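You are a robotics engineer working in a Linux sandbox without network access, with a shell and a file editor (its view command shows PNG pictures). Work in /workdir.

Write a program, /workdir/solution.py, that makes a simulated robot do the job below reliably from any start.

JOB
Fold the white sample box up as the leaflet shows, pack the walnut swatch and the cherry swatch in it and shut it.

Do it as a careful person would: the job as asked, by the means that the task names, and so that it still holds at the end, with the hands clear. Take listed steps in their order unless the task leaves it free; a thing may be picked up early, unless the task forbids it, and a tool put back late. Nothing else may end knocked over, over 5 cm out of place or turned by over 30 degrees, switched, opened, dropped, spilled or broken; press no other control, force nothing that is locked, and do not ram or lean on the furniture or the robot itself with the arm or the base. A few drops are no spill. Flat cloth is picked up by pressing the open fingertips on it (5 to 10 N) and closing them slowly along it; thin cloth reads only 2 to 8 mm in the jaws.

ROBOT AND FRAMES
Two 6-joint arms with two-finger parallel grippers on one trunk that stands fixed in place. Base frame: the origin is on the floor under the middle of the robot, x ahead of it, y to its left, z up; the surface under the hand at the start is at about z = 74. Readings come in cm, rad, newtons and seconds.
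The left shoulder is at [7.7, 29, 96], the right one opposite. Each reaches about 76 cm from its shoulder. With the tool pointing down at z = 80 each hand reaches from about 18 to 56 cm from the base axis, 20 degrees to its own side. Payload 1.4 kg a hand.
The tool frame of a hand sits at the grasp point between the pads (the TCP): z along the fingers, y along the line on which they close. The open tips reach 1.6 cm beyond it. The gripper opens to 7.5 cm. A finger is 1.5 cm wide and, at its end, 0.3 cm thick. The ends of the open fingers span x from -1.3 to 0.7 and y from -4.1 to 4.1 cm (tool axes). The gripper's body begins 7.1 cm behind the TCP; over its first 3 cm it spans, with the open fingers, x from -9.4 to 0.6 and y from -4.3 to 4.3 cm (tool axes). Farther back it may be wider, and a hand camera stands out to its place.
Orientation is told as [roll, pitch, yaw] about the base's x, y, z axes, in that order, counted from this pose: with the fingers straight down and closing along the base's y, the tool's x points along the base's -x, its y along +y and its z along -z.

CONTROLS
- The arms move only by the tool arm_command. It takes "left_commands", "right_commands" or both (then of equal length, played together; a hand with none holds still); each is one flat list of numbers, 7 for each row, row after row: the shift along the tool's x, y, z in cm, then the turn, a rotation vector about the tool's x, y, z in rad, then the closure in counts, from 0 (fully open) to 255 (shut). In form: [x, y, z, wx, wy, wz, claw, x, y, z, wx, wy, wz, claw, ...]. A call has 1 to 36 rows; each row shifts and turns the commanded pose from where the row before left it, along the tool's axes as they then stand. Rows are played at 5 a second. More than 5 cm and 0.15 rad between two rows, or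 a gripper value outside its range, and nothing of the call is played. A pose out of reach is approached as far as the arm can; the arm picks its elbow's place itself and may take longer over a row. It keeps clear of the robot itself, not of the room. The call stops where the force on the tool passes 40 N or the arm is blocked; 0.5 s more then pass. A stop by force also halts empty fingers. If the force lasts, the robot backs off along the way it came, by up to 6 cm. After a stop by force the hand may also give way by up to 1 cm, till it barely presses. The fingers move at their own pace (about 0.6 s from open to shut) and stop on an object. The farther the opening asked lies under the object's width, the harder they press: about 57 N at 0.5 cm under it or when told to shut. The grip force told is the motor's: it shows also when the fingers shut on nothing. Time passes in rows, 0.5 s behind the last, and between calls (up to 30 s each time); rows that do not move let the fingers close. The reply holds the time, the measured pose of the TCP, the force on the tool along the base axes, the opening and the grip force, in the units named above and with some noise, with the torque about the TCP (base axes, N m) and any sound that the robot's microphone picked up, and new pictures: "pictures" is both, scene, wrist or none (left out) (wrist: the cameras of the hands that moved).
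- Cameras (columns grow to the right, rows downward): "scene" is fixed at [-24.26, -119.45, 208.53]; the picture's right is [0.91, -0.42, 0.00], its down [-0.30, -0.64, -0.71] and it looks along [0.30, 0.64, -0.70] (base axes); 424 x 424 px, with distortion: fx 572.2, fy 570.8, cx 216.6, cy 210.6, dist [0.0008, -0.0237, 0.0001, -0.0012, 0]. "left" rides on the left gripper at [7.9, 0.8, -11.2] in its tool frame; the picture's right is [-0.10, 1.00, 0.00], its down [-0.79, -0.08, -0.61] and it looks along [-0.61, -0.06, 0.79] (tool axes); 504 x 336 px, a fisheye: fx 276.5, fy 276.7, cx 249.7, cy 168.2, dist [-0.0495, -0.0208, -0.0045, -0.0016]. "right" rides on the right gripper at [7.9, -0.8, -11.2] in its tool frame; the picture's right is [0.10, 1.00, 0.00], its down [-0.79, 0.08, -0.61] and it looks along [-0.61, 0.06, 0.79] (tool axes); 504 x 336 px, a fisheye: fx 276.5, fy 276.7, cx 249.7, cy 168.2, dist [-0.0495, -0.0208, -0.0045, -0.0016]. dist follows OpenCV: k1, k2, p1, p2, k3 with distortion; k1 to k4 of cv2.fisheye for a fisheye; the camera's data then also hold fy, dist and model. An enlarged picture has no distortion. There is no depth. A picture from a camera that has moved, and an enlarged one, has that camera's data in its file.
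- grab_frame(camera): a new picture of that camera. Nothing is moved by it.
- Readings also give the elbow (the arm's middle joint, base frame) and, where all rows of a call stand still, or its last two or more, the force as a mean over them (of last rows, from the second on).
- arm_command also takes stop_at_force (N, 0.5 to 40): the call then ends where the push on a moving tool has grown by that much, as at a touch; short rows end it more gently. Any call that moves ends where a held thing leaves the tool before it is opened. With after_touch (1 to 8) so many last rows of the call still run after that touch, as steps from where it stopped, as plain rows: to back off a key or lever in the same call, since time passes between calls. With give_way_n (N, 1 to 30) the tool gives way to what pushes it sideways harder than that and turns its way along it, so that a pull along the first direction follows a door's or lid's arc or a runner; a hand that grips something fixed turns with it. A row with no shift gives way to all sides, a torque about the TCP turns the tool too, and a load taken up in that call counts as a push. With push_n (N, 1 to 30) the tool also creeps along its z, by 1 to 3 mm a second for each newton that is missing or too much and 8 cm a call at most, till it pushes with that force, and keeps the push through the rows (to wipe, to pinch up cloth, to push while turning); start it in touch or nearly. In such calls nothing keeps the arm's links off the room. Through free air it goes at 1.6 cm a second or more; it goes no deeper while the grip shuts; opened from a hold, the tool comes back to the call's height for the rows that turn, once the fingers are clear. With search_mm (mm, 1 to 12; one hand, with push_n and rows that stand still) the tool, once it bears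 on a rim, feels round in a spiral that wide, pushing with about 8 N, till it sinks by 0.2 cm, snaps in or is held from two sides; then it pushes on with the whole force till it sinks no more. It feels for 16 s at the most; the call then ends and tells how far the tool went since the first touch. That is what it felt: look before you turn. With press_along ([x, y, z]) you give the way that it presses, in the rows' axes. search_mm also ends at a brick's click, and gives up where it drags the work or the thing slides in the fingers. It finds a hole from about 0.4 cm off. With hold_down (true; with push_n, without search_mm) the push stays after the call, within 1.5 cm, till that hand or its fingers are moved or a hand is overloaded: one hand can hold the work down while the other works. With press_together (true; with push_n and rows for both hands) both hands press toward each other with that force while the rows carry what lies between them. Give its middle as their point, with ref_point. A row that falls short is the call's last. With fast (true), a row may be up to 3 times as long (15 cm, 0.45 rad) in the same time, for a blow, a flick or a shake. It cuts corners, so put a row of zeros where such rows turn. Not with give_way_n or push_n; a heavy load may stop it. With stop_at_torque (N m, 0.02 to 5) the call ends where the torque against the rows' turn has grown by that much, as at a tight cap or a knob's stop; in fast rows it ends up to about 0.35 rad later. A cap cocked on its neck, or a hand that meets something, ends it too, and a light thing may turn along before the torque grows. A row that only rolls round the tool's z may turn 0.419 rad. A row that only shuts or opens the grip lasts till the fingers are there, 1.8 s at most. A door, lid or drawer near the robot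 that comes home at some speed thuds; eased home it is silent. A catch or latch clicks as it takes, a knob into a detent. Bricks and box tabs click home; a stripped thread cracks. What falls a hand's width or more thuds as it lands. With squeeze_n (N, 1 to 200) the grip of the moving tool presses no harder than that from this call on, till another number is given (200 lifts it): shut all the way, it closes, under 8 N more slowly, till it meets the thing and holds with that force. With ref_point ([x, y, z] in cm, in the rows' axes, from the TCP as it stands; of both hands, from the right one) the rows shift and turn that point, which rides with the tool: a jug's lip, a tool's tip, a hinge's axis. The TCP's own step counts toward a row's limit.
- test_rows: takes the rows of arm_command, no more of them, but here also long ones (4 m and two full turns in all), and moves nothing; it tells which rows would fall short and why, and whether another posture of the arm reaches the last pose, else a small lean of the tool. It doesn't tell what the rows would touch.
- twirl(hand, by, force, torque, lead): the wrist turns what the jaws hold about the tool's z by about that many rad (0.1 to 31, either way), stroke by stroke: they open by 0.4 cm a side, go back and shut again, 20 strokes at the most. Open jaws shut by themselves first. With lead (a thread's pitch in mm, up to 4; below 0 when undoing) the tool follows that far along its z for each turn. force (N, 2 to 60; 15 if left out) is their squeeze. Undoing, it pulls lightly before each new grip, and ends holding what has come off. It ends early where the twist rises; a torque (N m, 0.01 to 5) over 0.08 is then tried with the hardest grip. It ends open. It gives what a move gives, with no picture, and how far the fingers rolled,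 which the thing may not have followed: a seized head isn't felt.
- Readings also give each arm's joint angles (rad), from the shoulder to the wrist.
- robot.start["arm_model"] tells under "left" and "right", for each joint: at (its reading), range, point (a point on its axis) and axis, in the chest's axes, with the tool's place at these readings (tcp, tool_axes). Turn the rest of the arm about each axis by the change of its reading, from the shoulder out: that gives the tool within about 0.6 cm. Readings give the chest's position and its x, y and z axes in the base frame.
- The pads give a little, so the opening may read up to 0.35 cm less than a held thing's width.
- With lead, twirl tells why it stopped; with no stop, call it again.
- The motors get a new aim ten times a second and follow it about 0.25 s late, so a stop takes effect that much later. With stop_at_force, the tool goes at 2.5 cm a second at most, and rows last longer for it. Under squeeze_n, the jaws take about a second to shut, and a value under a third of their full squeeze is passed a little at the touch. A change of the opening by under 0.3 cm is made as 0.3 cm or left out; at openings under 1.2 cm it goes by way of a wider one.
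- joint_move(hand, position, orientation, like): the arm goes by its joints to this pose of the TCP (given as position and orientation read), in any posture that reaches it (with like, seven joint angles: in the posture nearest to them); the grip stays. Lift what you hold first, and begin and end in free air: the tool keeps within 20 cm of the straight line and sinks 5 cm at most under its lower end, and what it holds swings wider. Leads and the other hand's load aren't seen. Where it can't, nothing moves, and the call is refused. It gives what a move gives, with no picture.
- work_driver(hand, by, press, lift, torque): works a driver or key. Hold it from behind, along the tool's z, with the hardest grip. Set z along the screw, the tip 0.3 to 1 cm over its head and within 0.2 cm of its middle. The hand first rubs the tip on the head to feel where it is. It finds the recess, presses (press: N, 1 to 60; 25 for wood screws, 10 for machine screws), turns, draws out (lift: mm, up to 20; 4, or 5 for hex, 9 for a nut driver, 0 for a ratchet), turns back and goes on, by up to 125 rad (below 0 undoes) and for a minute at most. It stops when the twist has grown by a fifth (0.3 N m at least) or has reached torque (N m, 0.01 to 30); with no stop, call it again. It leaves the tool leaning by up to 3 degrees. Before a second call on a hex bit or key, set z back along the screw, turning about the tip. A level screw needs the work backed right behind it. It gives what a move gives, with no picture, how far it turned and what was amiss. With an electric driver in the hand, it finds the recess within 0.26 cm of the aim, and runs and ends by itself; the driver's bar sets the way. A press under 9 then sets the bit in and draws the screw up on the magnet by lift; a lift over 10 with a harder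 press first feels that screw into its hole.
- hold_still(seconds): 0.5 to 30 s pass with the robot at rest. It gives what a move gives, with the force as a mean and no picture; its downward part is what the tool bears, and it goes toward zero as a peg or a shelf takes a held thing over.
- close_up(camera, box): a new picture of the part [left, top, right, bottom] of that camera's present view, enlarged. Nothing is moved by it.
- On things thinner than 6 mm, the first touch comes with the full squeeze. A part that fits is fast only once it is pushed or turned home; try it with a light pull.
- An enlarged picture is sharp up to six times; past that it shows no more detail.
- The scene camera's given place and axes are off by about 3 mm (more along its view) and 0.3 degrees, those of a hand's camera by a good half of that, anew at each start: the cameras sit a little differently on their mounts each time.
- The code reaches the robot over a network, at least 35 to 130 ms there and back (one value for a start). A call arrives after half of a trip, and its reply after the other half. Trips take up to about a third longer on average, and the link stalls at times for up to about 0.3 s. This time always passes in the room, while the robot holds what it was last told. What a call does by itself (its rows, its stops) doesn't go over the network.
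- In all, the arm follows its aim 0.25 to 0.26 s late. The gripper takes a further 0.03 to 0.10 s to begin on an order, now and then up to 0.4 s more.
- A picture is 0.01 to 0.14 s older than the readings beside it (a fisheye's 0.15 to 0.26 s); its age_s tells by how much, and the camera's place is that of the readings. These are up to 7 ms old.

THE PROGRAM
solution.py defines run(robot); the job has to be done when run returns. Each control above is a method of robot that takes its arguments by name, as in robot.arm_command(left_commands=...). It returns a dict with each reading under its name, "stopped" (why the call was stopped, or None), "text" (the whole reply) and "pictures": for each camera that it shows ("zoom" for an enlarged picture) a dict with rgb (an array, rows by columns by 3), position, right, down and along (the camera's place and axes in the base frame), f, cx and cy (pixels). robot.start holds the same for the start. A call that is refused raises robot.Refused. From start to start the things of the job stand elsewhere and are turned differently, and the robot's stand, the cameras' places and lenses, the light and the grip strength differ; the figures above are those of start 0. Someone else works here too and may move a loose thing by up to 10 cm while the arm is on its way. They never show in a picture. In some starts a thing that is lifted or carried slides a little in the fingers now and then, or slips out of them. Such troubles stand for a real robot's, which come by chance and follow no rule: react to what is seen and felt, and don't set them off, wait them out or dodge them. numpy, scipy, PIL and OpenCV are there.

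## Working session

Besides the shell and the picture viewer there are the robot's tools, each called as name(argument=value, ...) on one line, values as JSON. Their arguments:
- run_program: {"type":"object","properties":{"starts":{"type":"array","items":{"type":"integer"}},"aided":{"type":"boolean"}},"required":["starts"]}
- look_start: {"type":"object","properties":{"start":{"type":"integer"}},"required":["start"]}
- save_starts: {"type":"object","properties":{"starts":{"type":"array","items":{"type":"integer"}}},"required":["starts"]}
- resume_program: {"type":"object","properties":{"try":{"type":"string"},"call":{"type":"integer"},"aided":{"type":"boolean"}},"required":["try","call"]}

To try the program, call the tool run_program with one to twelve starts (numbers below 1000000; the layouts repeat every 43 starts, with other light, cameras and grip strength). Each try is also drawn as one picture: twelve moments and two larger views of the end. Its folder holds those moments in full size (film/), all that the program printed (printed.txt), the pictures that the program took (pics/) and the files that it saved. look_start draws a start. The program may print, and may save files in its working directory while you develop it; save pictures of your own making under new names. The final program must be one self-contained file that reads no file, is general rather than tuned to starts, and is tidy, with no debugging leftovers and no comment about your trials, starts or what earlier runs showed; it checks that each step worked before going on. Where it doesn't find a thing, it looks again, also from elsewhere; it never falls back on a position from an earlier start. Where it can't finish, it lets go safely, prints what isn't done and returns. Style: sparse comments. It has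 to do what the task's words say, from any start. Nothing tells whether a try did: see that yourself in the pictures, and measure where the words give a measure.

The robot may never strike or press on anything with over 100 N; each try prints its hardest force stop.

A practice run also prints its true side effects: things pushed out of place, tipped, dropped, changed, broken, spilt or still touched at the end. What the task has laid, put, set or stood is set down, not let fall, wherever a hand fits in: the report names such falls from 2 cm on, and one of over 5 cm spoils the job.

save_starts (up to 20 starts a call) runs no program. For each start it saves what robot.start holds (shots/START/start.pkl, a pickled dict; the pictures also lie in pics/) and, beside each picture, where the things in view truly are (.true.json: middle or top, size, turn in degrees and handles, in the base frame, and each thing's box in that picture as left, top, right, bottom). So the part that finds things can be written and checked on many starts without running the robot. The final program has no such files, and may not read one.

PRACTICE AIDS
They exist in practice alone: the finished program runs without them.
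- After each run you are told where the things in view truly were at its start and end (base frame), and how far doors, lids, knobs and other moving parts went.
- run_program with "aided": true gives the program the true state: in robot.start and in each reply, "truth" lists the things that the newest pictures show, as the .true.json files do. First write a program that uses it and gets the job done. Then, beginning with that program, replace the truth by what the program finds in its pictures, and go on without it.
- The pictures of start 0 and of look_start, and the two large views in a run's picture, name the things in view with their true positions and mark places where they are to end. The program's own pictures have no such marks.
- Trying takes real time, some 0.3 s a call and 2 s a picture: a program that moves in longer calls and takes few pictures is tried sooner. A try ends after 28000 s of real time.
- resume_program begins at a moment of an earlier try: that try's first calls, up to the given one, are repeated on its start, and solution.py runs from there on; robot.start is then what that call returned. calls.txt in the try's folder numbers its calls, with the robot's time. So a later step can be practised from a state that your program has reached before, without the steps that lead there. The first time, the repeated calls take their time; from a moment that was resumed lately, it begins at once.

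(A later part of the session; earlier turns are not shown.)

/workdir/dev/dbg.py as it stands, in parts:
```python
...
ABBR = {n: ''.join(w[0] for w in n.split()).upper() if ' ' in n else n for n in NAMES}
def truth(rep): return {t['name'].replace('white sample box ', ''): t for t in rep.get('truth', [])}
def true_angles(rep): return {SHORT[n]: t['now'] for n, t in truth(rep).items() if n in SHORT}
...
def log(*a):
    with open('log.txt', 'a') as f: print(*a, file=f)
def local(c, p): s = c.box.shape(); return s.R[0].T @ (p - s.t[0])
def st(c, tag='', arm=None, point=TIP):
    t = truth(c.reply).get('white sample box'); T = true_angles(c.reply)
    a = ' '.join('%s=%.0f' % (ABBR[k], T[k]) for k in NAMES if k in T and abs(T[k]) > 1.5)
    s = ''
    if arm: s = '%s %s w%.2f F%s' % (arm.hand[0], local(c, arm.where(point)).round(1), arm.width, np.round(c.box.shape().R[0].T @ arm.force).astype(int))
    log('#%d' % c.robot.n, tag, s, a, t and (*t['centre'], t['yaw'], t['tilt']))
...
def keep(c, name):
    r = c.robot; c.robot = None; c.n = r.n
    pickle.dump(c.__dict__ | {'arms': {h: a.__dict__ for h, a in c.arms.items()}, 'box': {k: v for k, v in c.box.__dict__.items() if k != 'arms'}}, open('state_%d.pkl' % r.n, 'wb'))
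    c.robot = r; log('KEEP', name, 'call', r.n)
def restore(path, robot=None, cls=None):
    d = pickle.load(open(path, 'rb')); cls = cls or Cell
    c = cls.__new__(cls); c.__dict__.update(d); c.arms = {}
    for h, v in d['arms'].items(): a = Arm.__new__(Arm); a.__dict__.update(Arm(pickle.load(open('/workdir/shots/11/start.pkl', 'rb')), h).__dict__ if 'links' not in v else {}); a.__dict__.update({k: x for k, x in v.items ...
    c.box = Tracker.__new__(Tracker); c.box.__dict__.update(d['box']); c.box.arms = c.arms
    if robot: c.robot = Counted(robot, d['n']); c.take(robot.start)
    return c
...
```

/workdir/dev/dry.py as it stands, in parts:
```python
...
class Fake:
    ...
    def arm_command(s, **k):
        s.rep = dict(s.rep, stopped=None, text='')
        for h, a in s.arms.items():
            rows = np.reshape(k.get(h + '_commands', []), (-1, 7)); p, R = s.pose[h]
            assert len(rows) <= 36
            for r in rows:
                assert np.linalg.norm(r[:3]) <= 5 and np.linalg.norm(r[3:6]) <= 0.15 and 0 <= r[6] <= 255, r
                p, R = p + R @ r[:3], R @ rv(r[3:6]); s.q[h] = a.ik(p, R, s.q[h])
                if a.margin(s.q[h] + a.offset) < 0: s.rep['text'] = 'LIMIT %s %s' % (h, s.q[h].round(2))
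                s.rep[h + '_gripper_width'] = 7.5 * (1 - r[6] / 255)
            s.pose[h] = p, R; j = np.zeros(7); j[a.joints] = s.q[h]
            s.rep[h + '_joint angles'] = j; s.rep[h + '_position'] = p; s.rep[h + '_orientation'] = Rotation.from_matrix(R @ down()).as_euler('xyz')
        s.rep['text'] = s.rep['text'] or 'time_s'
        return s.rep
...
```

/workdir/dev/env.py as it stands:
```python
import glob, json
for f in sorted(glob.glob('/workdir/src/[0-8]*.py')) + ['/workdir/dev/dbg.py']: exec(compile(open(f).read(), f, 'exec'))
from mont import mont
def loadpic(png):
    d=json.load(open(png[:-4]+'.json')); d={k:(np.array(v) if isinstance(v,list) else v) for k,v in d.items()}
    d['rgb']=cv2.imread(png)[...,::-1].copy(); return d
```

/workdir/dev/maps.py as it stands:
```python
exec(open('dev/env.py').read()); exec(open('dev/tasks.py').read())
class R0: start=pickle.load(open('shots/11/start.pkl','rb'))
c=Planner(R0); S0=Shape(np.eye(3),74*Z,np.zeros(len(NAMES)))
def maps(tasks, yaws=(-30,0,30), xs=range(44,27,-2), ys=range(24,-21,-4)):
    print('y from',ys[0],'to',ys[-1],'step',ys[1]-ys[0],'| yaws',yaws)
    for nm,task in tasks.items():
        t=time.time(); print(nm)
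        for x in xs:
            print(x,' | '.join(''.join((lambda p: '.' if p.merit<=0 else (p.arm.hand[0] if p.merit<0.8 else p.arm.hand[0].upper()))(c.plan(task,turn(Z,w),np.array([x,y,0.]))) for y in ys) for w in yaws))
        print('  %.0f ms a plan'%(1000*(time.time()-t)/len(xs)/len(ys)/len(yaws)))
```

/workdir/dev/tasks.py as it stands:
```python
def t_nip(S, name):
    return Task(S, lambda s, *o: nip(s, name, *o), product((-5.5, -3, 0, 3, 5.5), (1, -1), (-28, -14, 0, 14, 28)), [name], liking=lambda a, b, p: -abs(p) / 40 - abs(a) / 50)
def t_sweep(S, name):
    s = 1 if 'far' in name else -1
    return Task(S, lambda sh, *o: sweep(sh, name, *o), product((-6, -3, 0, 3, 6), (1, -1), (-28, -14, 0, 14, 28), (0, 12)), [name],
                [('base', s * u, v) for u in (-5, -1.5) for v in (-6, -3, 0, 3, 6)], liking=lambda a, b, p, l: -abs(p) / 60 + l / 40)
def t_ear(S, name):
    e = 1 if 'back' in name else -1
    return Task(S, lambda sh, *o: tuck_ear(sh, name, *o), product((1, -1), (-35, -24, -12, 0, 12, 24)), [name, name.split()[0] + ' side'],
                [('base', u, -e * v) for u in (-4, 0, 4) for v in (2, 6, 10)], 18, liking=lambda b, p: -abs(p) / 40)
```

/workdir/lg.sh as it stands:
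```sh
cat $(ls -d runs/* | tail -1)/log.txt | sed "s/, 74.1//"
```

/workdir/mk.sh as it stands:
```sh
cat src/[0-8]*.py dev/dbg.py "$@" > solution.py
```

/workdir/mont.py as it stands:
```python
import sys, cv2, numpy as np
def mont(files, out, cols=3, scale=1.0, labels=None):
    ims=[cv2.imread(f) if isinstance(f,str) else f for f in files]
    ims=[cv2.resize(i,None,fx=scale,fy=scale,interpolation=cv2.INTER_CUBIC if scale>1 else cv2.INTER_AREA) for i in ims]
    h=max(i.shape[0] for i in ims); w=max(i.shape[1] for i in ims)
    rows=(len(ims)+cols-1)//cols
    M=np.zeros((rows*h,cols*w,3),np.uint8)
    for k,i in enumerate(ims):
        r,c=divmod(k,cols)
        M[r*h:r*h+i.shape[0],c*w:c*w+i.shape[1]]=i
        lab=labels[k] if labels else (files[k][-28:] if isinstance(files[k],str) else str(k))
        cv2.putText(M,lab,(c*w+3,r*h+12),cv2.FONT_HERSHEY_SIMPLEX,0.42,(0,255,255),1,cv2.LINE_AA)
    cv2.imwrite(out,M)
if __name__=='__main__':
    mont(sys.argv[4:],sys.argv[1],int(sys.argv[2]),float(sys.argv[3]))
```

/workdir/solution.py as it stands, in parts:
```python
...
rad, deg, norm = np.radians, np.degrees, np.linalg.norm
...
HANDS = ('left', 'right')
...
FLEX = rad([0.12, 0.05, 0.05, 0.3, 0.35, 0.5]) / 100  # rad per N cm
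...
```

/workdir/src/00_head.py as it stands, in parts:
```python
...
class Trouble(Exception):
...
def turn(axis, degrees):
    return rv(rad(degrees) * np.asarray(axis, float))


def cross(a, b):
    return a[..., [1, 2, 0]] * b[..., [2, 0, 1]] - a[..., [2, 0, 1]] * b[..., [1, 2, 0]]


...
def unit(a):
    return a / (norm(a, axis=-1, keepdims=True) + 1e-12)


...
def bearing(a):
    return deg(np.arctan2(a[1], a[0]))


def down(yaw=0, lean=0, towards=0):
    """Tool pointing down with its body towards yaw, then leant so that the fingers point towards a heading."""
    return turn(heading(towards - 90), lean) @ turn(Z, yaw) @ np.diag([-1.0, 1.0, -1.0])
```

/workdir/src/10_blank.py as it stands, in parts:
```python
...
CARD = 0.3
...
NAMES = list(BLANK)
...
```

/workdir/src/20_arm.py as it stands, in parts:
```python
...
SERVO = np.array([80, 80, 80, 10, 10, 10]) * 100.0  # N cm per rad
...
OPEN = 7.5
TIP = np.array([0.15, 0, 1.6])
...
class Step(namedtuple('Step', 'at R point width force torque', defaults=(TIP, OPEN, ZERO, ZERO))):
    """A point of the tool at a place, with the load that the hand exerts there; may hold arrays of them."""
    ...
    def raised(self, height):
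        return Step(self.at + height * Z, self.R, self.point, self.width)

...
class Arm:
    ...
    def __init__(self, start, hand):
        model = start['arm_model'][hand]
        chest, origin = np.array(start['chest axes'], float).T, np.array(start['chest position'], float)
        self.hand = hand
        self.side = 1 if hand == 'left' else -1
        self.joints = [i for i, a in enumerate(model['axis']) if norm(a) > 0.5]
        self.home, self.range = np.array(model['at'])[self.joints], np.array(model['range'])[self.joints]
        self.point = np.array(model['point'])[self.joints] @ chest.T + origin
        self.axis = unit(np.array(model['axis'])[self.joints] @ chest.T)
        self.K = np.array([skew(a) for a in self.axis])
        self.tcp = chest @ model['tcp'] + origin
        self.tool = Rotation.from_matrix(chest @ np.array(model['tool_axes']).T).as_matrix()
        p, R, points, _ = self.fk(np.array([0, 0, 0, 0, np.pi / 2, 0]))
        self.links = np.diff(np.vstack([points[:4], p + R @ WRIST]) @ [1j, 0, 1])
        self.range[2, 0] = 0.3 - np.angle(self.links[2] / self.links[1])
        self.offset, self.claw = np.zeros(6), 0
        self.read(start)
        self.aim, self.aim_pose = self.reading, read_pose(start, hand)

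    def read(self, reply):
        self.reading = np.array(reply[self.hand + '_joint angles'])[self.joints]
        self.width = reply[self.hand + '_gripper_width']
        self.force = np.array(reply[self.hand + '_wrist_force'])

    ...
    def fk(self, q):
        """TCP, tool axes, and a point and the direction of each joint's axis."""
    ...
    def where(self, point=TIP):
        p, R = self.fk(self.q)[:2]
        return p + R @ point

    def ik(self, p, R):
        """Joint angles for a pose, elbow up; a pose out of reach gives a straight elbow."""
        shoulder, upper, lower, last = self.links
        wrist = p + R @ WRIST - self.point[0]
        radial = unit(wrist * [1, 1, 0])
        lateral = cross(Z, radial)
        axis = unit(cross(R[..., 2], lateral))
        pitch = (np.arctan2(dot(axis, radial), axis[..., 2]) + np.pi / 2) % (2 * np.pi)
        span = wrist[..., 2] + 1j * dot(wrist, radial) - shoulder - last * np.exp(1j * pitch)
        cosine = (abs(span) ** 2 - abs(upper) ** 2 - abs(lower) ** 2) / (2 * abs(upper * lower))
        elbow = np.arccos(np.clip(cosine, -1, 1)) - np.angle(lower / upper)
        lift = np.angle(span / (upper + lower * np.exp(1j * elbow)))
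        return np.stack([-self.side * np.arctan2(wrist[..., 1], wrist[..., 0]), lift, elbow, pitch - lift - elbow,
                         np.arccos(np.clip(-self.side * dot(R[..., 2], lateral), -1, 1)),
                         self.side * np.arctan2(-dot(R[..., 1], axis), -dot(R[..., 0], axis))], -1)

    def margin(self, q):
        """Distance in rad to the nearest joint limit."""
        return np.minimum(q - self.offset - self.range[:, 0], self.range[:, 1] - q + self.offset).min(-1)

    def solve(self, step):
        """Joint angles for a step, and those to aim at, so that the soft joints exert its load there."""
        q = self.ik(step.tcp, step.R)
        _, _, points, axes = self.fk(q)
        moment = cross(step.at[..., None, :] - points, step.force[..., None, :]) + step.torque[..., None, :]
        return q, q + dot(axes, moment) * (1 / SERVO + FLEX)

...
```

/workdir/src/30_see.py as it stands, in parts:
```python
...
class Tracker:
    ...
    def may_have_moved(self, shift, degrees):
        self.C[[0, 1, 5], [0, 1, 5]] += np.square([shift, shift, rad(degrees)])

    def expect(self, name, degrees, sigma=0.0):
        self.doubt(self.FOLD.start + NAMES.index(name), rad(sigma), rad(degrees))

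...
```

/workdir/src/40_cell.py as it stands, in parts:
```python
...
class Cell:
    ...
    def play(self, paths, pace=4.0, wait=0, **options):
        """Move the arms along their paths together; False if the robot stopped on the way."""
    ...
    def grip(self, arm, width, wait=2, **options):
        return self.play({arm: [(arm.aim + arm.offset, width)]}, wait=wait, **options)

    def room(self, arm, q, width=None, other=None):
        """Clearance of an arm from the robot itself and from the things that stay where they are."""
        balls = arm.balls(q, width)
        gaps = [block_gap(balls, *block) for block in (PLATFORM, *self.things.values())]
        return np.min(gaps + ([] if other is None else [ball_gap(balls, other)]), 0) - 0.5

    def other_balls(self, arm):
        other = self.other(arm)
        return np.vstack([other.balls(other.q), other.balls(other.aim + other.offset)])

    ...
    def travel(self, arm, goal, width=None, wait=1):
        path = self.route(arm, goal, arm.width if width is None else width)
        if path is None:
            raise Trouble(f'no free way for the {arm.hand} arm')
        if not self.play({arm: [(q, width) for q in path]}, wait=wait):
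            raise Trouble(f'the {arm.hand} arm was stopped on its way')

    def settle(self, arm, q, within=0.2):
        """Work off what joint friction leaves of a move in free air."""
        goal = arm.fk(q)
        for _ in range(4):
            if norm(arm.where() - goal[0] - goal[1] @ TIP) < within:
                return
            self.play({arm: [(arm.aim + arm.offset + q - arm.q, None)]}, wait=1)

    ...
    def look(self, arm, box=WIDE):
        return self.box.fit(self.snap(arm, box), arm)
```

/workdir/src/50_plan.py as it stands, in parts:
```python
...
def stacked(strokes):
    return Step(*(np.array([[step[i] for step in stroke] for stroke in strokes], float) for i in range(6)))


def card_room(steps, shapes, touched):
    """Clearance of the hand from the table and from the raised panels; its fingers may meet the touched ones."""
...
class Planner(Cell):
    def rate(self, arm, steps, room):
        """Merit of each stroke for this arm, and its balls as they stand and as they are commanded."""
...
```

```bash
cd /workdir && cat > src/70_hands.py <<'E'
# Carrying strokes out

class Hands(Planner):

    def go(self, arm, steps, **options):
        if not self.play({arm: [(arm.solve(step)[1], step.width) for step in steps]}, **options):
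            raise Trouble(f'the {arm.hand} arm was stopped')

    def reach(self, arm, step, wait=1):
        """Bring a hand to a step through free air; the other hand makes way if it has to."""
        q, other = arm.solve(step)[0], self.other(arm)
        if not other.holding and self.room(arm, q, step.width, self.other_balls(arm)) < 2:
            self.park(other)
        self.travel(arm, q, step.width, wait)

    def park(self, arm):
        self.travel(arm, arm.ik(np.array([29, 42 * arm.side, 91.0]), down(0)), wait=0)

    def hold(self, arm, step):
        self.reach(arm, step.raised(2), wait=0)
        self.go(arm, [step.raised(0.7)], wait=1)
        self.settle(arm, arm.solve(step.raised(0.7))[0], 0.4)
        arm.holding = step
        self.go(arm, [step.raised(0), step], pace=2)

    def let_go(self, *arms):
        paths = {}
        for arm in arms:
            if arm.holding:
                step, arm.holding = arm.holding, None
                step = step._replace(at=arm.where(step.point))
                paths[arm] = [(arm.solve(step.raised(h))[0], None) for h in (0, 3)]
        if paths:
            self.play(paths, pace=3)

    def follow(self, strokes, gain=0.7, pace=2.5, **options):
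        """Take steps one by one, adding to their loads what the last ones turned out to lack."""
        extra = {arm: 0 for arm in strokes}
        for steps in zip(*strokes.values()):
            paths = {arm: [(arm.solve(step)[1] + extra[arm], step.width)] for arm, step in zip(strokes, steps)}
            if not self.play(paths, pace=pace, **options):
                raise Trouble('an arm was stopped')
            for arm, step in zip(strokes, steps):
                lag = step.at - arm.where(step.point)
                self.trace(arm, step, lag, extra[arm])
                if step.force[2] < -6 and lag[2] < 0.5:
                    step = step._replace(at=step.at - lag[2] * Z)
                extra[arm] = extra[arm] + gain * (arm.solve(step)[0] - arm.q)
                strain = norm(arm.fk(arm.q + extra[arm])[0] - arm.fk(arm.q)[0])
                extra[arm] *= min(1, 4 / strain)

    def prepare(self, task, hands=HANDS):
        """Set the holding hand, bring the working one to its first step and look; gives it and its steps."""
        plan = self.plan(task, hands=hands)
        if plan.merit <= 0:
            raise Trouble('out of reach')
        arm, other = plan.arm, self.other(plan.arm)
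        first = task.stroke(self.box.shape(), *plan.option)[0][0]
        if plan.hold:
            self.hold(other, plan.hold)
        else:
            q = arm.solve(task.steps._make(a[task.options.index(plan.option)] for a in task.steps))[1]
            if self.room(arm, q, OPEN, self.other_balls(arm)).min() < 2:
                self.park(other)
        self.reach(arm, first, wait=2)
        self.box.may_have_moved(0.3, 1)
        self.trace_plan(plan, self.look(arm))
        return arm, [step for step, _ in task.stroke(self.box.shape(), *plan.option)]

    def slide(self, goal, angle):
        """Drag the blank towards a place, with both hands if it is to be turned by an angle as well."""
        shape = self.box.shape()
        centre, flat = shape.t[0], [name for i, name in enumerate(NAMES) if shape.R[i, 2, 2] > 0.998]
        spots = [(name, u, v) for name, v in (('base', -4), ('base', 0), ('base', 4), ('front', -10.5), ('inner', -15.5),
                                              ('lid', 16), ('lid', 23)) for u in (-5, 0, 5) if name in flat]

        def rated(arm, way, angle, width, press):
            shares = np.linspace(0, 1, 2 + int(max(norm(way) / 4, abs(angle) / 10)))
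            strokes = []
            for (name, u, v), yaw, pitch in product(spots, range(-90, 91, 30), (0, 14, 28, 40)):
                arm_of = shape.at(name, u, v, CARD) - centre
                path = np.array([centre + f * way + turn(Z, f * angle) @ arm_of for f in shares])
                pull = unit(np.gradient(path, axis=0))
                R, point = down(yaw, pitch, yaw), TIP - 0.55 * np.sign(pitch) * U
                strokes.append([Step(at, R, point, width, press * (0.4 * d * (f > 0) - Z))
                                for at, d, f in zip(path, pull, shares)])
            steps = stacked(strokes)
            good, merit, balls = self.rate(arm, steps, card_room(Step(*(a[:, :1] for a in steps)), [shape], ()))
            merit = merit - 0.3 * (1 + steps.R[good, 0, 2, 2])
            order = [i for i in np.argsort(-merit) if merit[i] > 0.2]
            return [(merit[i], strokes[good[i]], balls[1, i]) for i in order]

        way, strokes = (goal - centre) * [1, 1, 0], None
        if abs(angle) > 4:
            left, right = ({tuple(c[1][0].at): c for c in rated(arm, way, angle, 0, 8)[::-1]}.values()
                           for arm in self.arms.values())
            pairs = [(min(a[0], b[0], 1) + min(span, 30) / 20, a, b) for a, b in product(left, right)
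                     if (span := norm(a[1][0].at - b[1][0].at)) > 16]
            for _, a, b in sorted(pairs, key=lambda pair: -pair[0]):
                if min(map(ball_gap, a[2], b[2])) > 1.5:
                    strokes = dict(zip(self.arms.values(), (a[1], b[1])))
                    break
        for share in (1, 0.6, 0.3):
            if strokes is None:
                angle = 0
                ways = [(c[0] - 0.02 * norm(c[1][0].at - centre), arm, c[1])
                        for arm in self.arms.values() for c in rated(arm, share * way, 0, 5, 9)]
                if ways:
                    strokes, way = dict([max(ways, key=lambda w: w[0])[1:]]), share * way
        if strokes is None:
            raise Trouble('the blank is out of reach')
        for arm, steps in strokes.items():
            other, q = self.other(arm), arm.solve(stacked([steps]))[1][0]
            if other not in strokes and self.room(arm, q, 5, self.other_balls(arm)).min() < 2:
                self.park(other)
            self.hold(arm, steps[0])
        self.follow({arm: steps[1:] for arm, steps in strokes.items()}, pace=3)
        before = np.array([steps[0].at for steps in strokes.values()])
        after = np.array([arm.where(steps[0].point) for arm, steps in strokes.items()])
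        self.let_go(*strokes)
        angle = (bearing(after[-1] - after[0]) - bearing(before[-1] - before[0]) + 180) % 360 - 180
        self.box.x[:2] = (after.mean(0) + turn(Z, angle) @ (centre - before.mean(0)))[:2]
        self.box.x[5] += rad(angle)
        self.box.may_have_moved(1.0, 4)


E
sed -i 's/        self.offset, self.claw = np.zeros(6), 0$/        self.offset, self.claw, self.holding = np.zeros(6), 0, None/' src/20_arm.py
cat > dev/ops.py <<'E'
DRY = 'dry' in os.getcwd()
class Dev(Hands):
    def trace(c, arm, step, lag, extra):
        B = c.box.shape().R[0]; _, _, pts, ax = arm.fk(arm.q); at = arm.where(step.point)
        F = np.linalg.lstsq(cross(ax, at - pts) / np.array([70, 130, 100, 10, 10, 10])[:, None], (arm.aim - arm.reading) * SERVO / [70, 130, 100, 10, 10, 10], rcond=None)[0]
        T = true_angles(c.reply); t = truth(c.reply).get('white sample box')
        log('    %s at %s lag %s F %s ff %s w%.1f' % (arm.hand[0], local(c, at).round(1), (lag @ B).round(1), (F @ B).round(0), (step.force @ B).round(0), arm.width), ' '.join('%s=%.0f' % (ABBR[k], T[k]) for k in getattr(c, 'watch', ()) if k in T), t and (*t['centre'][:2], t['yaw']))
    def trace_plan(c, plan, share):
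        h = plan.hold
        log('  plan', plan.arm.hand, plan.option, 'merit %.2f' % plan.merit, h and (local(c, h.at).round(0), round(bearing(-h.R[:, 0])), round(deg(np.arcsin(h.R[2, 0])))), 'look %.2f' % share, c.box.x[:2], '%.1f' % deg(c.box.x[5]))
        assert DRY or share > 0.5
    def sync(c, name=None, guess=None):
        T = true_angles(c.reply)
        if DRY: T = {name: guess} if name else {}
        for k, v in T.items(): c.box.expect(k, v, 1.5 if abs(v) > 1 else 0)
    def view(c, arm=None):
        S = c.box.shape(); arm = arm or c.arms['left']
        for z, lean in ((13, 10), (11, 25), (9, 35)):
            step = Step(S.at('base', -1, 4 * arm.side, z), down(-30 * arm.side, lean, -30 * arm.side))
            q = arm.solve(step)[0]
            if arm.margin(q) > 0.05 and c.room(arm, q) > 0.5: break
        c.reach(arm, step, wait=2); sh = c.look(arm); t = truth(c.reply)['white sample box']
        log('  view %.2f' % sh, c.box.x[:2], '%.1f' % deg(c.box.x[5]), t['centre'][:2], t['yaw']); assert DRY or sh > 0.6
    def place(c, x, y, yaw):
        c.watch = ()
        for _ in range(3):
            if norm(c.box.x[:2] - [x, y]) < 1.2 and abs(yaw - deg(c.box.x[5])) < 5: return
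            c.slide(np.array([x, y, 0.]), yaw - deg(c.box.x[5])); log('  slid', c.box.x[:2], '%.1f' % deg(c.box.x[5])); c.view()
    def do_nip(c, name):
        arm, steps = c.prepare(t_nip(c.box.shape(), name))
        c.go(arm, steps[1:2], wait=1); c.settle(arm, arm.solve(steps[1])[0])
        c.go(arm, steps[2:4], pace=2); c.grip(arm, 0, wait=1, squeeze_n=18); st(c, 'shut', arm, steps[4].point)
        shift = (arm.where(steps[4].point) - steps[4].at) * [1, 1, 0]
        steps = [s._replace(at=s.at + shift) for s in steps]
        c.go(arm, [s._replace(width=s.width) for s in steps[4:9]], pace=3) if DRY else c.play({arm: [(arm.solve(s)[1], 0) for s in steps[4:9]]}, pace=3)
        st(c, 'up', arm, steps[4].point); assert not c.reply['stopped']
        c.go(arm, steps[9:], pace=3, wait=1, squeeze_n=200); st(c, 'nip done'); c.sync(name, 15)
    def do_sweep(c, name):
        c.watch = [name]
        arm, steps = c.prepare(t_sweep(c.box.shape(), name))
        c.go(arm, steps[1:2], wait=1); c.settle(arm, arm.solve(steps[1])[0]); c.go(arm, steps[2:3])
        c.follow({arm: steps[3:-3]})
        c.go(arm, steps[-3:], pace=3); c.let_go(c.other(arm)); st(c, 'sweep done'); c.sync(name, 75)
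    def do_ear(c, name):
        c.watch = [name, name.split()[0] + ' side']
        arm, steps = c.prepare(t_ear(c.box.shape(), name))
        c.go(arm, steps[1:2], wait=1); c.settle(arm, arm.solve(steps[1])[0])
        c.follow({arm: steps[2:-3]}, gain=0.5)
        c.go(arm, steps[-3:], pace=3); c.let_go(c.other(arm)); st(c, 'ear done'); c.sync(name, 90)
E
cat > dev/e16.py <<'E'
def run(robot):
    c = restore('/workdir/runs/016_start11/state_12.pkl', robot, Dev); st(c, 'start')
    c.view(c.arms['right'])
    c.place(34, 12, 0); keep(c, 'placed')
    for name, pose in (('far side', None), ('near side', (41, 10, 0))):
        if pose: c.place(*pose); keep(c, 'placed')
        c.do_nip(name); keep(c, 'nip'); assert c.box.angle(name) > 10
        c.do_sweep(name); keep(c, 'sweep'); assert c.box.angle(name) > 60
    for name in ('near front ear', 'far front ear', 'near back ear', 'far back ear'):
        c.do_ear(name); keep(c, name); assert c.box.angle(name) > 60
E
sh mk.sh dev/tasks.py dev/ops.py dev/e16.py; time python3 - 016_start11/state_12.pkl < dev/dry.py; grep -v '^    ' /tmp/dry/log.txt
```

```text
2
lines;
#12 start   (41.9, 12.7, 74.1, -3.0, 0)Traceback (most recent call last):
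  File "<stdin>", line 35, in <module>
  File "/workdir/solution.py", line 1107, in run
    c.view(c.arms['right'])
    ~~~~~~^^^^^^^^^^^^^^^^^
  File "/workdir/solution.py", line 1077, in view
    c.reach(arm, step, wait=2); sh = c.look(arm); t = truth(c.reply)['white sample box']
    ~~~~~~~^^^^^^^^^^^^^^^^^^^
  File "/workdir/solution.py", line 861, in reach
    self.travel(arm, q, step.width, wait)
    ~~~~~~~~~~~^^^^^^^^^^^^^^^^^^^^^^^^^^
  File "/workdir/solution.py", line 647, in travel
    if not self.play({arm: [(q, width) for q in path]}, wait=wait):
           ~~~~~~~~~^^^^^^^^^^^^^^^^^^^^^^^^^^^^^^^^^^^^^^^^^^^^^^
  File "/workdir/solution.py", line 556, in play
    self.take(self.robot.arm_command(**commands, **options))
              ~~~~~~~~~~~~~~~~~~~~~~^^^^^^^^^^^^^^^^^^^^^^^
  File "/workdir/solution.py", line 987, in g
    s.n += 1; rep = f(*a, **kw)
                    ~^^^^^^^^^^
  File "<stdin>", line 23, in arm_command
TypeError: Arm.ik() takes 3 positional arguments but 4 were given

real	0m1.199s
user	0m0.693s
sys	0m0.138s
```

```bash
cd /workdir && sed -i 's/a.ik(p, R, s.q\[h\])/a.ik(p, R)/' dev/dry.py && time python3 - 016_start11/state_12.pkl < dev/dry.py 2>&1 | tail -8; grep -v '^    ' /tmp/dry/log.txt
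```

```text
    c.do_ear(name); keep(c, name); assert c.box.angle(name) > 60
    ~~~~~~~~^^^^^^
  File "/workdir/solution.py", line 1101, in do_ear
    arm, steps = c.prepare(t_ear(c.box.shape(), name))
                 ~~~~~~~~~^^^^^^^^^^^^^^^^^^^^^^^^^^^^
  File "/workdir/solution.py", line 903, in prepare
    raise Trouble('out of reach')
<run_path>.Trouble: out of reach
#12 start   (41.9, 12.7, 74.1, -3.0, 0)
  view 0.00 [41.84 12.07] -2.7 [41.9, 12.7] -3.0
  slid [33.08 12.21] -2.7
  view 0.00 [33.08 12.21] -2.7 [41.9, 12.7] -3.0
KEEP placed call 23
  plan left (-3, 1, -14) merit 1.08 None look 0.00 [33.08 12.21] -2.7
#28 shut l [ 8.3 -5.7 -8.8] w0.00 F[ 0  0 -1]  (41.9, 12.7, 74.1, -3.0, 0)
#29 up l [ 2.  -5.2 -7.3] w5.12 F[ 0  0 -1]  (41.9, 12.7, 74.1, -3.0, 0)
#30 nip done   (41.9, 12.7, 74.1, -3.0, 0)
KEEP nip call 30
  plan right (-3, -1, 28, 0) merit 1.49 (array([-5.,  6.,  0.]), 57, 14) look 0.00 [33.08 12.21] -2.7
#49 sweep done   (41.9, 12.7, 74.1, -3.0, 0)
KEEP sweep call 49
  slid [41.04 10.07] -2.7
  view 0.00 [41.04 10.07] -2.7 [41.9, 12.7] -3.0
KEEP placed call 59
  plan left (5.5, -1, -14) merit 0.93 None look 0.00 [41.04 10.07] -2.7
#65 shut l [-12.7   2.7  -4.6] w0.00 F[ 0  0 -1]  (41.9, 12.7, 74.1, -3.0, 0)
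#66 up l [-8.4 -2.1 -7.1] w5.12 F[ 0  0 -1]  (41.9, 12.7, 74.1, -3.0, 0)
#67 nip done   (41.9, 12.7, 74.1, -3.0, 0)
KEEP nip call 67
  plan right (-3, 1, 28, 12) merit 1.10 (array([5., 6., 0.]), -3, -14) look 0.00 [41.04 10.07] -2.7
#86 sweep done   (41.9, 12.7, 74.1, -3.0, 0)
KEEP sweep call 86
  plan right (1, 0) merit 1.45 (array([ 4., 10.,  0.]), 87, 0) look 0.00 [41.04 10.07] -2.7
#101 ear done   (41.9, 12.7, 74.1, -3.0, 0)
KEEP near front ear call 101
real	0m8.324s
user	0m7.665s
sys	0m0.170s
```

```bash
cd /workdir && python3 - <<'E'
s=open('dev/e16.py').read()
s=s.replace("    for name in ('near front ear'","    c.place(38.5, 7, 0)\n    for name in ('near front ear'")
open('dev/e16.py','w').write(s)
E
sh mk.sh dev/tasks.py dev/ops.py dev/e16.py; python3 - 016_start11/state_12.pkl < dev/dry.py 2>&1 | tail -3; grep 'plan' /tmp/dry/log.txt | tail -4
```

```text
  File "/workdir/solution.py", line 903, in prepare
    raise Trouble('out of reach')
<run_path>.Trouble: out of reach
  plan left (-3, 1, -14) merit 1.08 None look 0.00 [33.08 12.21] -2.7
  plan right (-3, -1, 28, 0) merit 1.49 (array([-5.,  6.,  0.]), 57, 14) look 0.00 [33.08 12.21] -2.7
  plan left (5.5, -1, -14) merit 0.93 None look 0.00 [41.04 10.07] -2.7
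  plan right (-3, 1, 28, 12) merit 1.10 (array([5., 6., 0.]), -3, -14) look 0.00 [41.04 10.07] -2.7
```

resume_program(try="016_start11", call=12, aided=true)

```text
start 11: the program crashed; ended at 41 s after 9 calls; force stops 1, the hardest at 40 N; side effects: none; picture: runs/033_start11/film.png
truly, at the start (base frame, cm): white sample box middle [41.9, 12.7, 74.1], turned -3.0 degrees; walnut swatch middle [37.3, -25.7, 74.8], turned -38.0 degrees; white sample box inside top [41.9, 12.9, 74.3], turned -3.0 degrees; cherry swatch middle [58.8, -20.7, 74.8], turned 63.0 degrees; white sample box left side middle [29.9, 13.2, 74.1], turned to 0.0 degrees (shut 90.0, open 0.0); white sample box left front ear middle [29.5, 2.5, 74.1], turned to -0.0 degrees (shut 90.0, open 0.0); white sample box left back ear middle [30.4, 23.7, 74.1], turned to 0.0 degrees (shut 90.0, open 0.0); white sample box front wall middle [41.5, 2.2, 74.1], turned to -0.0 degrees (shut 90.0, open 0.0); white sample box back wall middle [42.4, 23.2, 74.1], turned to -0.0 degrees (shut 90.0, open 0.0); white sample box wall top middle [41.3, -0.5, 74.1], turned to -0.0 degrees (shut 90.0, open 0.0); white sample box inner wall middle [41.2, -3.2, 74.1], turned to 0.0 degrees (shut 90.0, open 0.0); white sample box left lid wing middle [31.9, 34.0, 74.1], turned to 0.0 degrees (shut 90.0, open 0.0); white sample box right side middle [53.9, 12.1, 74.1], turned to 0.0 degrees (shut 90.0, open 0.0); white sample box lid middle [42.8, 33.2, 74.1], turned to 0.0 degrees (shut 90.0, open 0.0); white sample box right front ear middle [53.4, 1.4, 74.1], turned to -0.0 degrees (shut 90.0, open 0.0); white sample box right back ear middle [54.4, 22.6, 74.1], turned to 0.0 degrees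 (shut 90.0, open 0.0)
truly, at the end (base frame, cm): white sample box middle [37.6, 12.8, 74.1], turned -5.0 degrees; walnut swatch middle [37.3, -25.7, 74.8], turned -38.0 degrees; white sample box inside top [37.7, 13.0, 74.3], turned -5.0 degrees; cherry swatch middle [58.8, -20.7, 74.8], turned 63.0 degrees; white sample box front wall middle [36.8, 2.3, 74.2], turned to 0.1 degrees (shut 90.0, open 0.0); white sample box left side middle [25.7, 13.8, 74.2], turned to 0.3 degrees (shut 90.0, open 0.0); white sample box back wall middle [38.5, 23.3, 74.1], turned to -0.0 degrees (shut 90.0, open 0.0); white sample box wall top middle [36.5, -0.4, 74.2], turned to 0.0 degrees (shut 90.0, open 0.0); white sample box right side middle [49.6, 11.8, 74.2], turned to 0.2 degrees (shut 90.0, open 0.0); white sample box left front ear middle [24.8, 3.1, 74.2], turned to 0.0 degrees (shut 90.0, open 0.0); white sample box inner wall middle [36.3, -3.0, 74.2], turned to 0.0 degrees (shut 90.0, open 0.0); white sample box left back ear middle [26.6, 24.2, 74.2], turned to 0.6 degrees (shut 90.0, open 0.0); white sample box right front ear middle [48.7, 1.1, 74.2], turned to 0.1 degrees (shut 90.0, open 0.0); white sample box right back ear middle [50.5, 22.2, 74.2], turned to 0.6 degrees (shut 90.0, open 0.0); white sample box lid middle [39.4, 33.2, 74.1], turned to 0.0 degrees (shut 90.0, open 0.0); white sample box left lid wing middle [28.5, 34.5, 74.2], turned to 0.0 degrees (shut 90.0, open 0.0)
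truly, parts that move: white sample box left side turns from 90 (shut) to 0 (open) degrees: 0 at the start, 0 to 0.3 on the way, 0.3 at the end; white sample box left front ear turns from 90 (shut) to 0 (open) degrees: -0 at the start, -0 to -0 on the way, 0 at the end; white sample box left back ear turns from 90 (shut) to 0 (open) degrees: 0 at the start, 0 to 0.6 on the way, 0.6 at the end; white sample box front wall turns from 90 (shut) to 0 (open) degrees: -0 at the start, -0 to 0.1 on the way, 0.1 at the end; white sample box back wall turns from 90 (shut) to 0 (open) degrees: -0 at the start, -0 to -0 on the way, -0 at the end; white sample box wall top turns from 90 (shut) to 0 (open) degrees: -0 at the start, -0 to -0 on the way, 0 at the end; white sample box inner wall turns from 90 (shut) to 0 (open) degrees: 0 at the start, 0 to 0 on the way, 0 at the end; white sample box left lid wing turns from 90 (shut) to 0 (open) degrees: 0 at the start, 0 to 0 on the way, 0 at the end
Traceback (most recent call last):
  File "solution.py", line 1108, in run
    c.place(34, 12, 0); keep(c, 'placed')
    ~~~~~~~^^^^^^^^^^^
  File "solution.py", line 1083, in place
    c.slide(np.array([x, y, 0.]), yaw - deg(c.box.x[5])); log('  slid', c.box.x[:2], '%.1f' % deg(c.box.x[5])); c.view()
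    ~~~~~~~^^^^^^^^^^^^^^^^^^^^^^^^^^^^^^^^^^^^^^^^^^^^^
  File "solution.py", line 964, in slide
    self.follow({arm: steps[1:] for arm, steps in strokes.items()}, pace=3)
    ~~~~~~~~~~~^^^^^^^^^^^^^^^^^^^^^^^^^^^^^^^^^^^^^^^^^^^^^^^^^^^^^^^^^^^^
  File "solution.py", line 889, in follow
    raise Trouble('an arm was stopped')
<run_path>.Trouble: an arm was stopped
```

```bash
cd /workdir && sh lg.sh
```

```text
#12 start   (41.9, 12.7, -3.0, 0)
  view 0.97 [41.84 12.07] -2.8 [41.9, 12.7] -3.0
    l at [-3.1 -0.6  0.3] lag [-0.8  0.4  0. ] F [ -4.   0. -10.] ff [-4. -0. -9.] w5.0  (39.6, 12.6, -4.0)
   !! stopped in row 2 (left hand): the force on the tool passed its limit at 40 N (the readings are from after the stop); the commanded pose is now the measured one
```

```bash
cd /workdir && ls runs/033_start11; tail -5 runs/033_start11/calls.txt | cut -c1-900; grep -c . runs/033_start11/printed.txt
```

```text
calls.txt
film
film.png
log.txt
pics
printed.txt
solution.py
17 36.5 s arm_command
18 37.6 s arm_command
19 38.8 s arm_command
20 40.0 s arm_command
21 41.2 s arm_command
17
```

```bash
cd /workdir && python3 - <<'E'
exec(open('dev/env.py').read()); exec(open('dev/tasks.py').read()); exec(open('dev/ops.py').read())
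c=restore('runs/016_start11/state_12.pkl',None,Dev); a=c.arms['left']
for yaw,pitch in ((0,0),(-30,0),(-60,0),(-90,0),(0,14),(60,0),(90,0)):
    R=down(yaw,pitch,yaw); at=np.array([39,11.5,74.3])
    q=a.solve(Step(at,R,TIP,5))[0]; _,_,pts,ax=a.fk(q); J=cross(ax,at-pts).T
    C=J@np.diag(1/SERVO+FLEX)@J.T
    print(yaw,pitch,'compliance cm/N',C.round(3).tolist(),'K',np.linalg.inv(C).round(1).tolist())
E
grep -v '^ ' runs/033_start11/printed.txt | head -5
```

```text
0 0 compliance cm/N [[0.897, -0.155, 0.057], [-0.155, 0.654, -0.072], [0.057, -0.072, 0.23]] K [[1.2, 0.3, -0.2], [0.3, 1.6, 0.4], [-0.2, 0.4, 4.5]]
-30 0 compliance cm/N [[0.873, -0.163, 0.06], [-0.163, 0.675, -0.033], [0.06, -0.033, 0.23]] K [[1.2, 0.3, -0.3], [0.3, 1.6, 0.1], [-0.3, 0.1, 4.4]]
-60 0 compliance cm/N [[0.857, -0.18, 0.093], [-0.18, 0.695, -0.011], [0.093, -0.011, 0.23]] K [[1.3, 0.3, -0.5], [0.3, 1.5, -0.1], [-0.5, -0.1, 4.5]]
-90 0 compliance cm/N [[0.845, -0.204, 0.147], [-0.204, 0.717, -0.015], [0.147, -0.015, 0.233]] K [[1.4, 0.4, -0.9], [0.4, 1.5, -0.2], [-0.9, -0.2, 4.8]]
0 14 compliance cm/N [[0.914, -0.195, 0.23], [-0.195, 0.698, -0.129], [0.23, -0.129, 0.229]] K [[1.5, 0.2, -1.4], [0.2, 1.6, 0.8], [-1.4, 0.8, 6.2]]
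60 0 compliance cm/N [[0.964, -0.146, 0.144], [-0.146, 0.61, -0.154], [0.144, -0.154, 0.237]] K [[1.1, 0.1, -0.6], [0.1, 2.0, 1.2], [-0.6, 1.2, 5.4]]
90 0 compliance cm/N [[0.976, -0.144, 0.214], [-0.144, 0.61, -0.178], [0.214, -0.178, 0.245]] K [[1.3, -0.0, -1.1], [-0.0, 2.1, 1.5], [-1.1, 1.5, 6.2]]
Traceback (most recent call last):
<run_path>.Trouble: an arm was stopped
```

View /workdir/runs/033_start11/film.png

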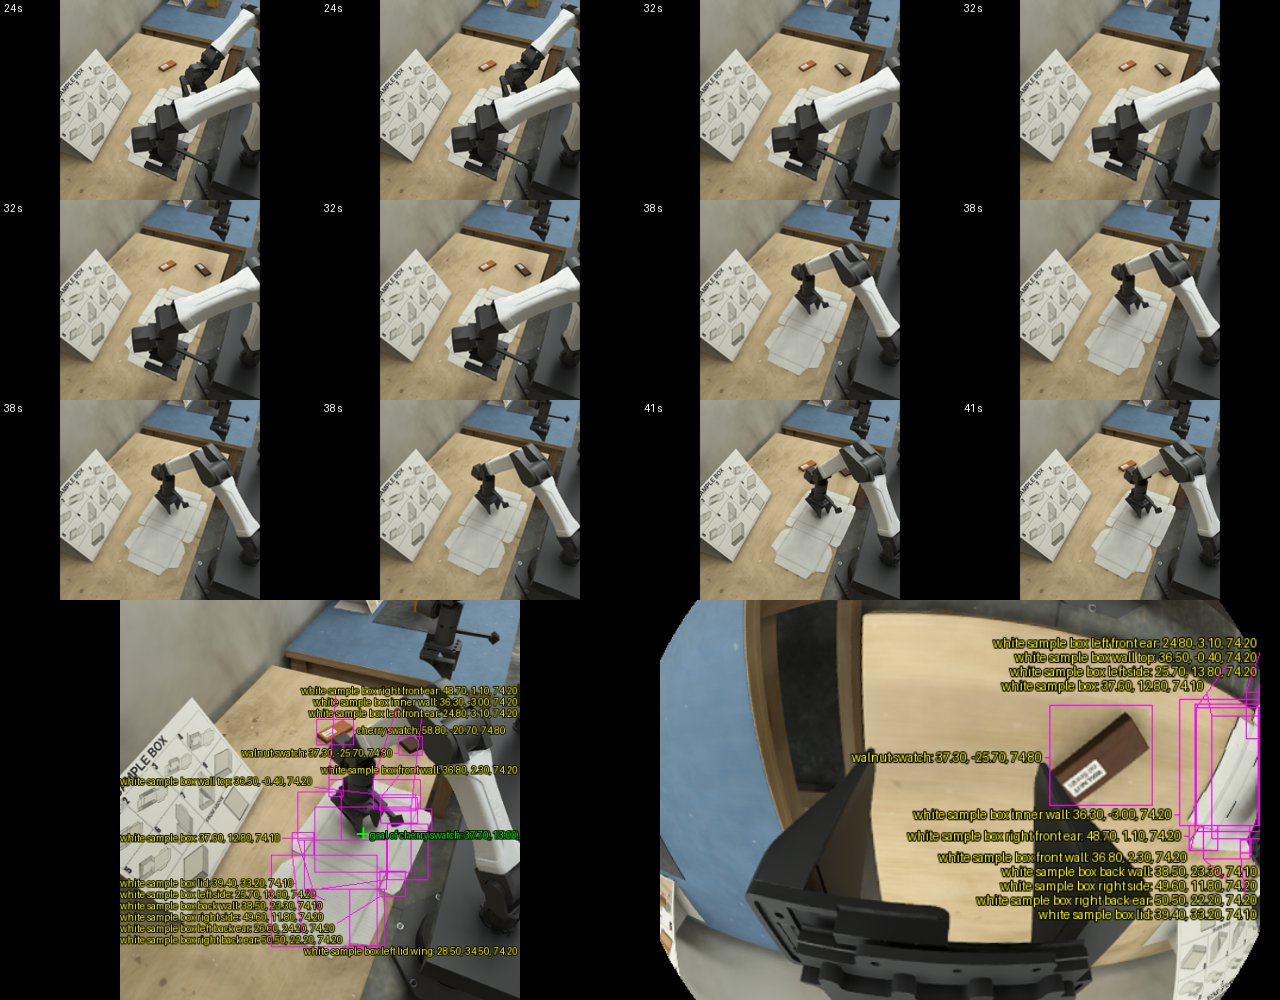

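```bash
cd /workdir && sed -i 's/for arm, steps in strokes.items()}, pace=3)/for arm, steps in strokes.items()}, pace=1)/' src/70_hands.py && sed -i 's/c.place(38.5, 7, 0)/c.place(39.5, 4, 0)/' dev/e16.py && sh mk.sh dev/tasks.py dev/ops.py dev/e16.py; python3 - 016_start11/state_12.pkl < dev/dry.py 2>&1 | tail -3; grep 'plan' /tmp/dry/log.txt | tail -4
```

```text
94
lines;
  plan right (1, 0) merit 1.43 (array([ 4., 10.,  0.]), 87, 0) look 0.00 [39.21  3.28] -2.7
  plan right (-1, 12) merit 1.50 (array([-4., 10.,  0.]), 27, 0) look 0.00 [39.21  3.28] -2.7
  plan left (-1, 12) merit 1.50 (array([ -0., -10.,   0.]), -3, 0) look 0.00 [39.21  3.28] -2.7
  plan left (1, 0) merit 1.50 (array([ -4., -10.,   0.]), 147, 0) look 0.00 [39.21  3.28] -2.7
```

resume_program(try="016_start11", call=12, aided=true)

```text
start 11: the program crashed; ended at 248 s after 140 calls; force stops 0; side effects: none; picture: runs/034_start11/film.png
truly, at the start (base frame, cm): white sample box middle [41.9, 12.7, 74.1], turned -3.0 degrees; walnut swatch middle [37.3, -25.7, 74.8], turned -38.0 degrees; white sample box inside top [41.9, 12.9, 74.3], turned -3.0 degrees; cherry swatch middle [58.8, -20.7, 74.8], turned 63.0 degrees; white sample box left side middle [29.9, 13.2, 74.1], turned to 0.0 degrees (shut 90.0, open 0.0); white sample box left front ear middle [29.5, 2.5, 74.1], turned to -0.0 degrees (shut 90.0, open 0.0); white sample box left back ear middle [30.4, 23.7, 74.1], turned to 0.0 degrees (shut 90.0, open 0.0); white sample box front wall middle [41.5, 2.2, 74.1], turned to -0.0 degrees (shut 90.0, open 0.0); white sample box back wall middle [42.4, 23.2, 74.1], turned to -0.0 degrees (shut 90.0, open 0.0); white sample box wall top middle [41.3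, -0.5, 74.1], turned to -0.0 degrees (shut 90.0, open 0.0); white sample box inner wall middle [41.2, -3.2, 74.1], turned to 0.0 degrees (shut 90.0, open 0.0); white sample box left lid wing middle [31.9, 34.0, 74.1], turned to 0.0 degrees (shut 90.0, open 0.0); white sample box right side middle [53.9, 12.1, 74.1], turned to 0.0 degrees (shut 90.0, open 0.0); white sample box lid middle [42.8, 33.2, 74.1], turned to 0.0 degrees (shut 90.0, open 0.0); white sample box right front ear middle [53.4, 1.4, 74.1], turned to -0.0 degrees (shut 90.0, open 0.0); white sample box right back ear middle [54.4, 22.6, 74.1], turned to 0.0 degrees (shut 90.0, open 0.0)
truly, at the end (base frame, cm): white sample box middle [40.7, 5.4, 74.2], turned 0.0 degrees; walnut swatch middle [37.3, -25.7, 74.8], turned -38.0 degrees; white sample box inside top [40.7, 5.6, 74.3], turned 0.0 degrees; cherry swatch middle [58.8, -20.7, 74.8], turned 63.0 degrees; white sample box back wall middle [40.7, 16.0, 74.1], turned to 0.0 degrees (shut 90.0, open 0.0); white sample box left side middle [30.3, 5.4, 76.4], turned to 71.6 degrees (shut 90.0, open 0.0); white sample box right back ear middle [51.1, 15.9, 76.4], turned to -1.2 degrees (shut 90.0, open 0.0); white sample box left front ear middle [30.4, -5.4, 76.4], turned to 0.3 degrees (shut 90.0, open 0.0); white sample box lid middle [40.6, 26.0, 74.1], turned to -0.0 degrees (shut 90.0, open 0.0); white sample box right side middle [51.1, 5.5, 76.4], turned to 72.1 degrees (shut 90.0, open 0.0); white sample box left back ear middle [30.2, 15.8, 76.4], turned to -1.2 degrees (shut 90.0, open 0.0); white sample box right lid wing middle [51.6, 26.3, 74.2], turned to 0.3 degrees (shut 90.0, open 0.0); white sample box front wall middle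 [40.8, -5.1, 74.2], turned to -0.1 degrees (shut 90.0, open 0.0); white sample box wall top middle [40.8, -7.8, 74.2], turned to 0.5 degrees (shut 90.0, open 0.0); white sample box left lid wing middle [29.6, 26.2, 74.2], turned to 0.4 degrees (shut 90.0, open 0.0); white sample box inner wall middle [40.8, -10.4, 74.2], turned to 1.1 degrees (shut 90.0, open 0.0)
truly, parts that move: white sample box left side turns from 90 (shut) to 0 (open) degrees: 0 at the start, 0 to 134.4 on the way, 71.6 at the end; white sample box left front ear turns from 90 (shut) to 0 (open) degrees: -0 at the start, -1.3 to 12.1 on the way, 0.3 at the end; white sample box left back ear turns from 90 (shut) to 0 (open) degrees: 0 at the start, -1.3 to 0.3 on the way, -1.2 at the end; white sample box front wall turns from 90 (shut) to 0 (open) degrees: -0 at the start, -4.2 to 0.6 on the way, -0.1 at the end; white sample box back wall turns from 90 (shut) to 0 (open) degrees: -0 at the start, -0.1 to 1.1 on the way, 0 at the end; white sample box wall top turns from 90 (shut) to 0 (open) degrees: -0 at the start, -0.2 to 1.1 on the way, 0.5 at the end; white sample box inner wall turns from 90 (shut) to 0 (open) degrees: 0 at the start, 0 to 2.2 on the way, 1.1 at the end; white sample box left lid wing turns from 90 (shut) to 0 (open) degrees: 0 at the start, 0 to 0.4 on the way, 0.4 at the end
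Traceback (most recent call last):
  File "solution.py", line 1115, in run
    c.do_ear(name); keep(c, name); assert c.box.angle(name) > 60
                                          ^^^^^^^^^^^^^^^^^^^^^^
AssertionError
```

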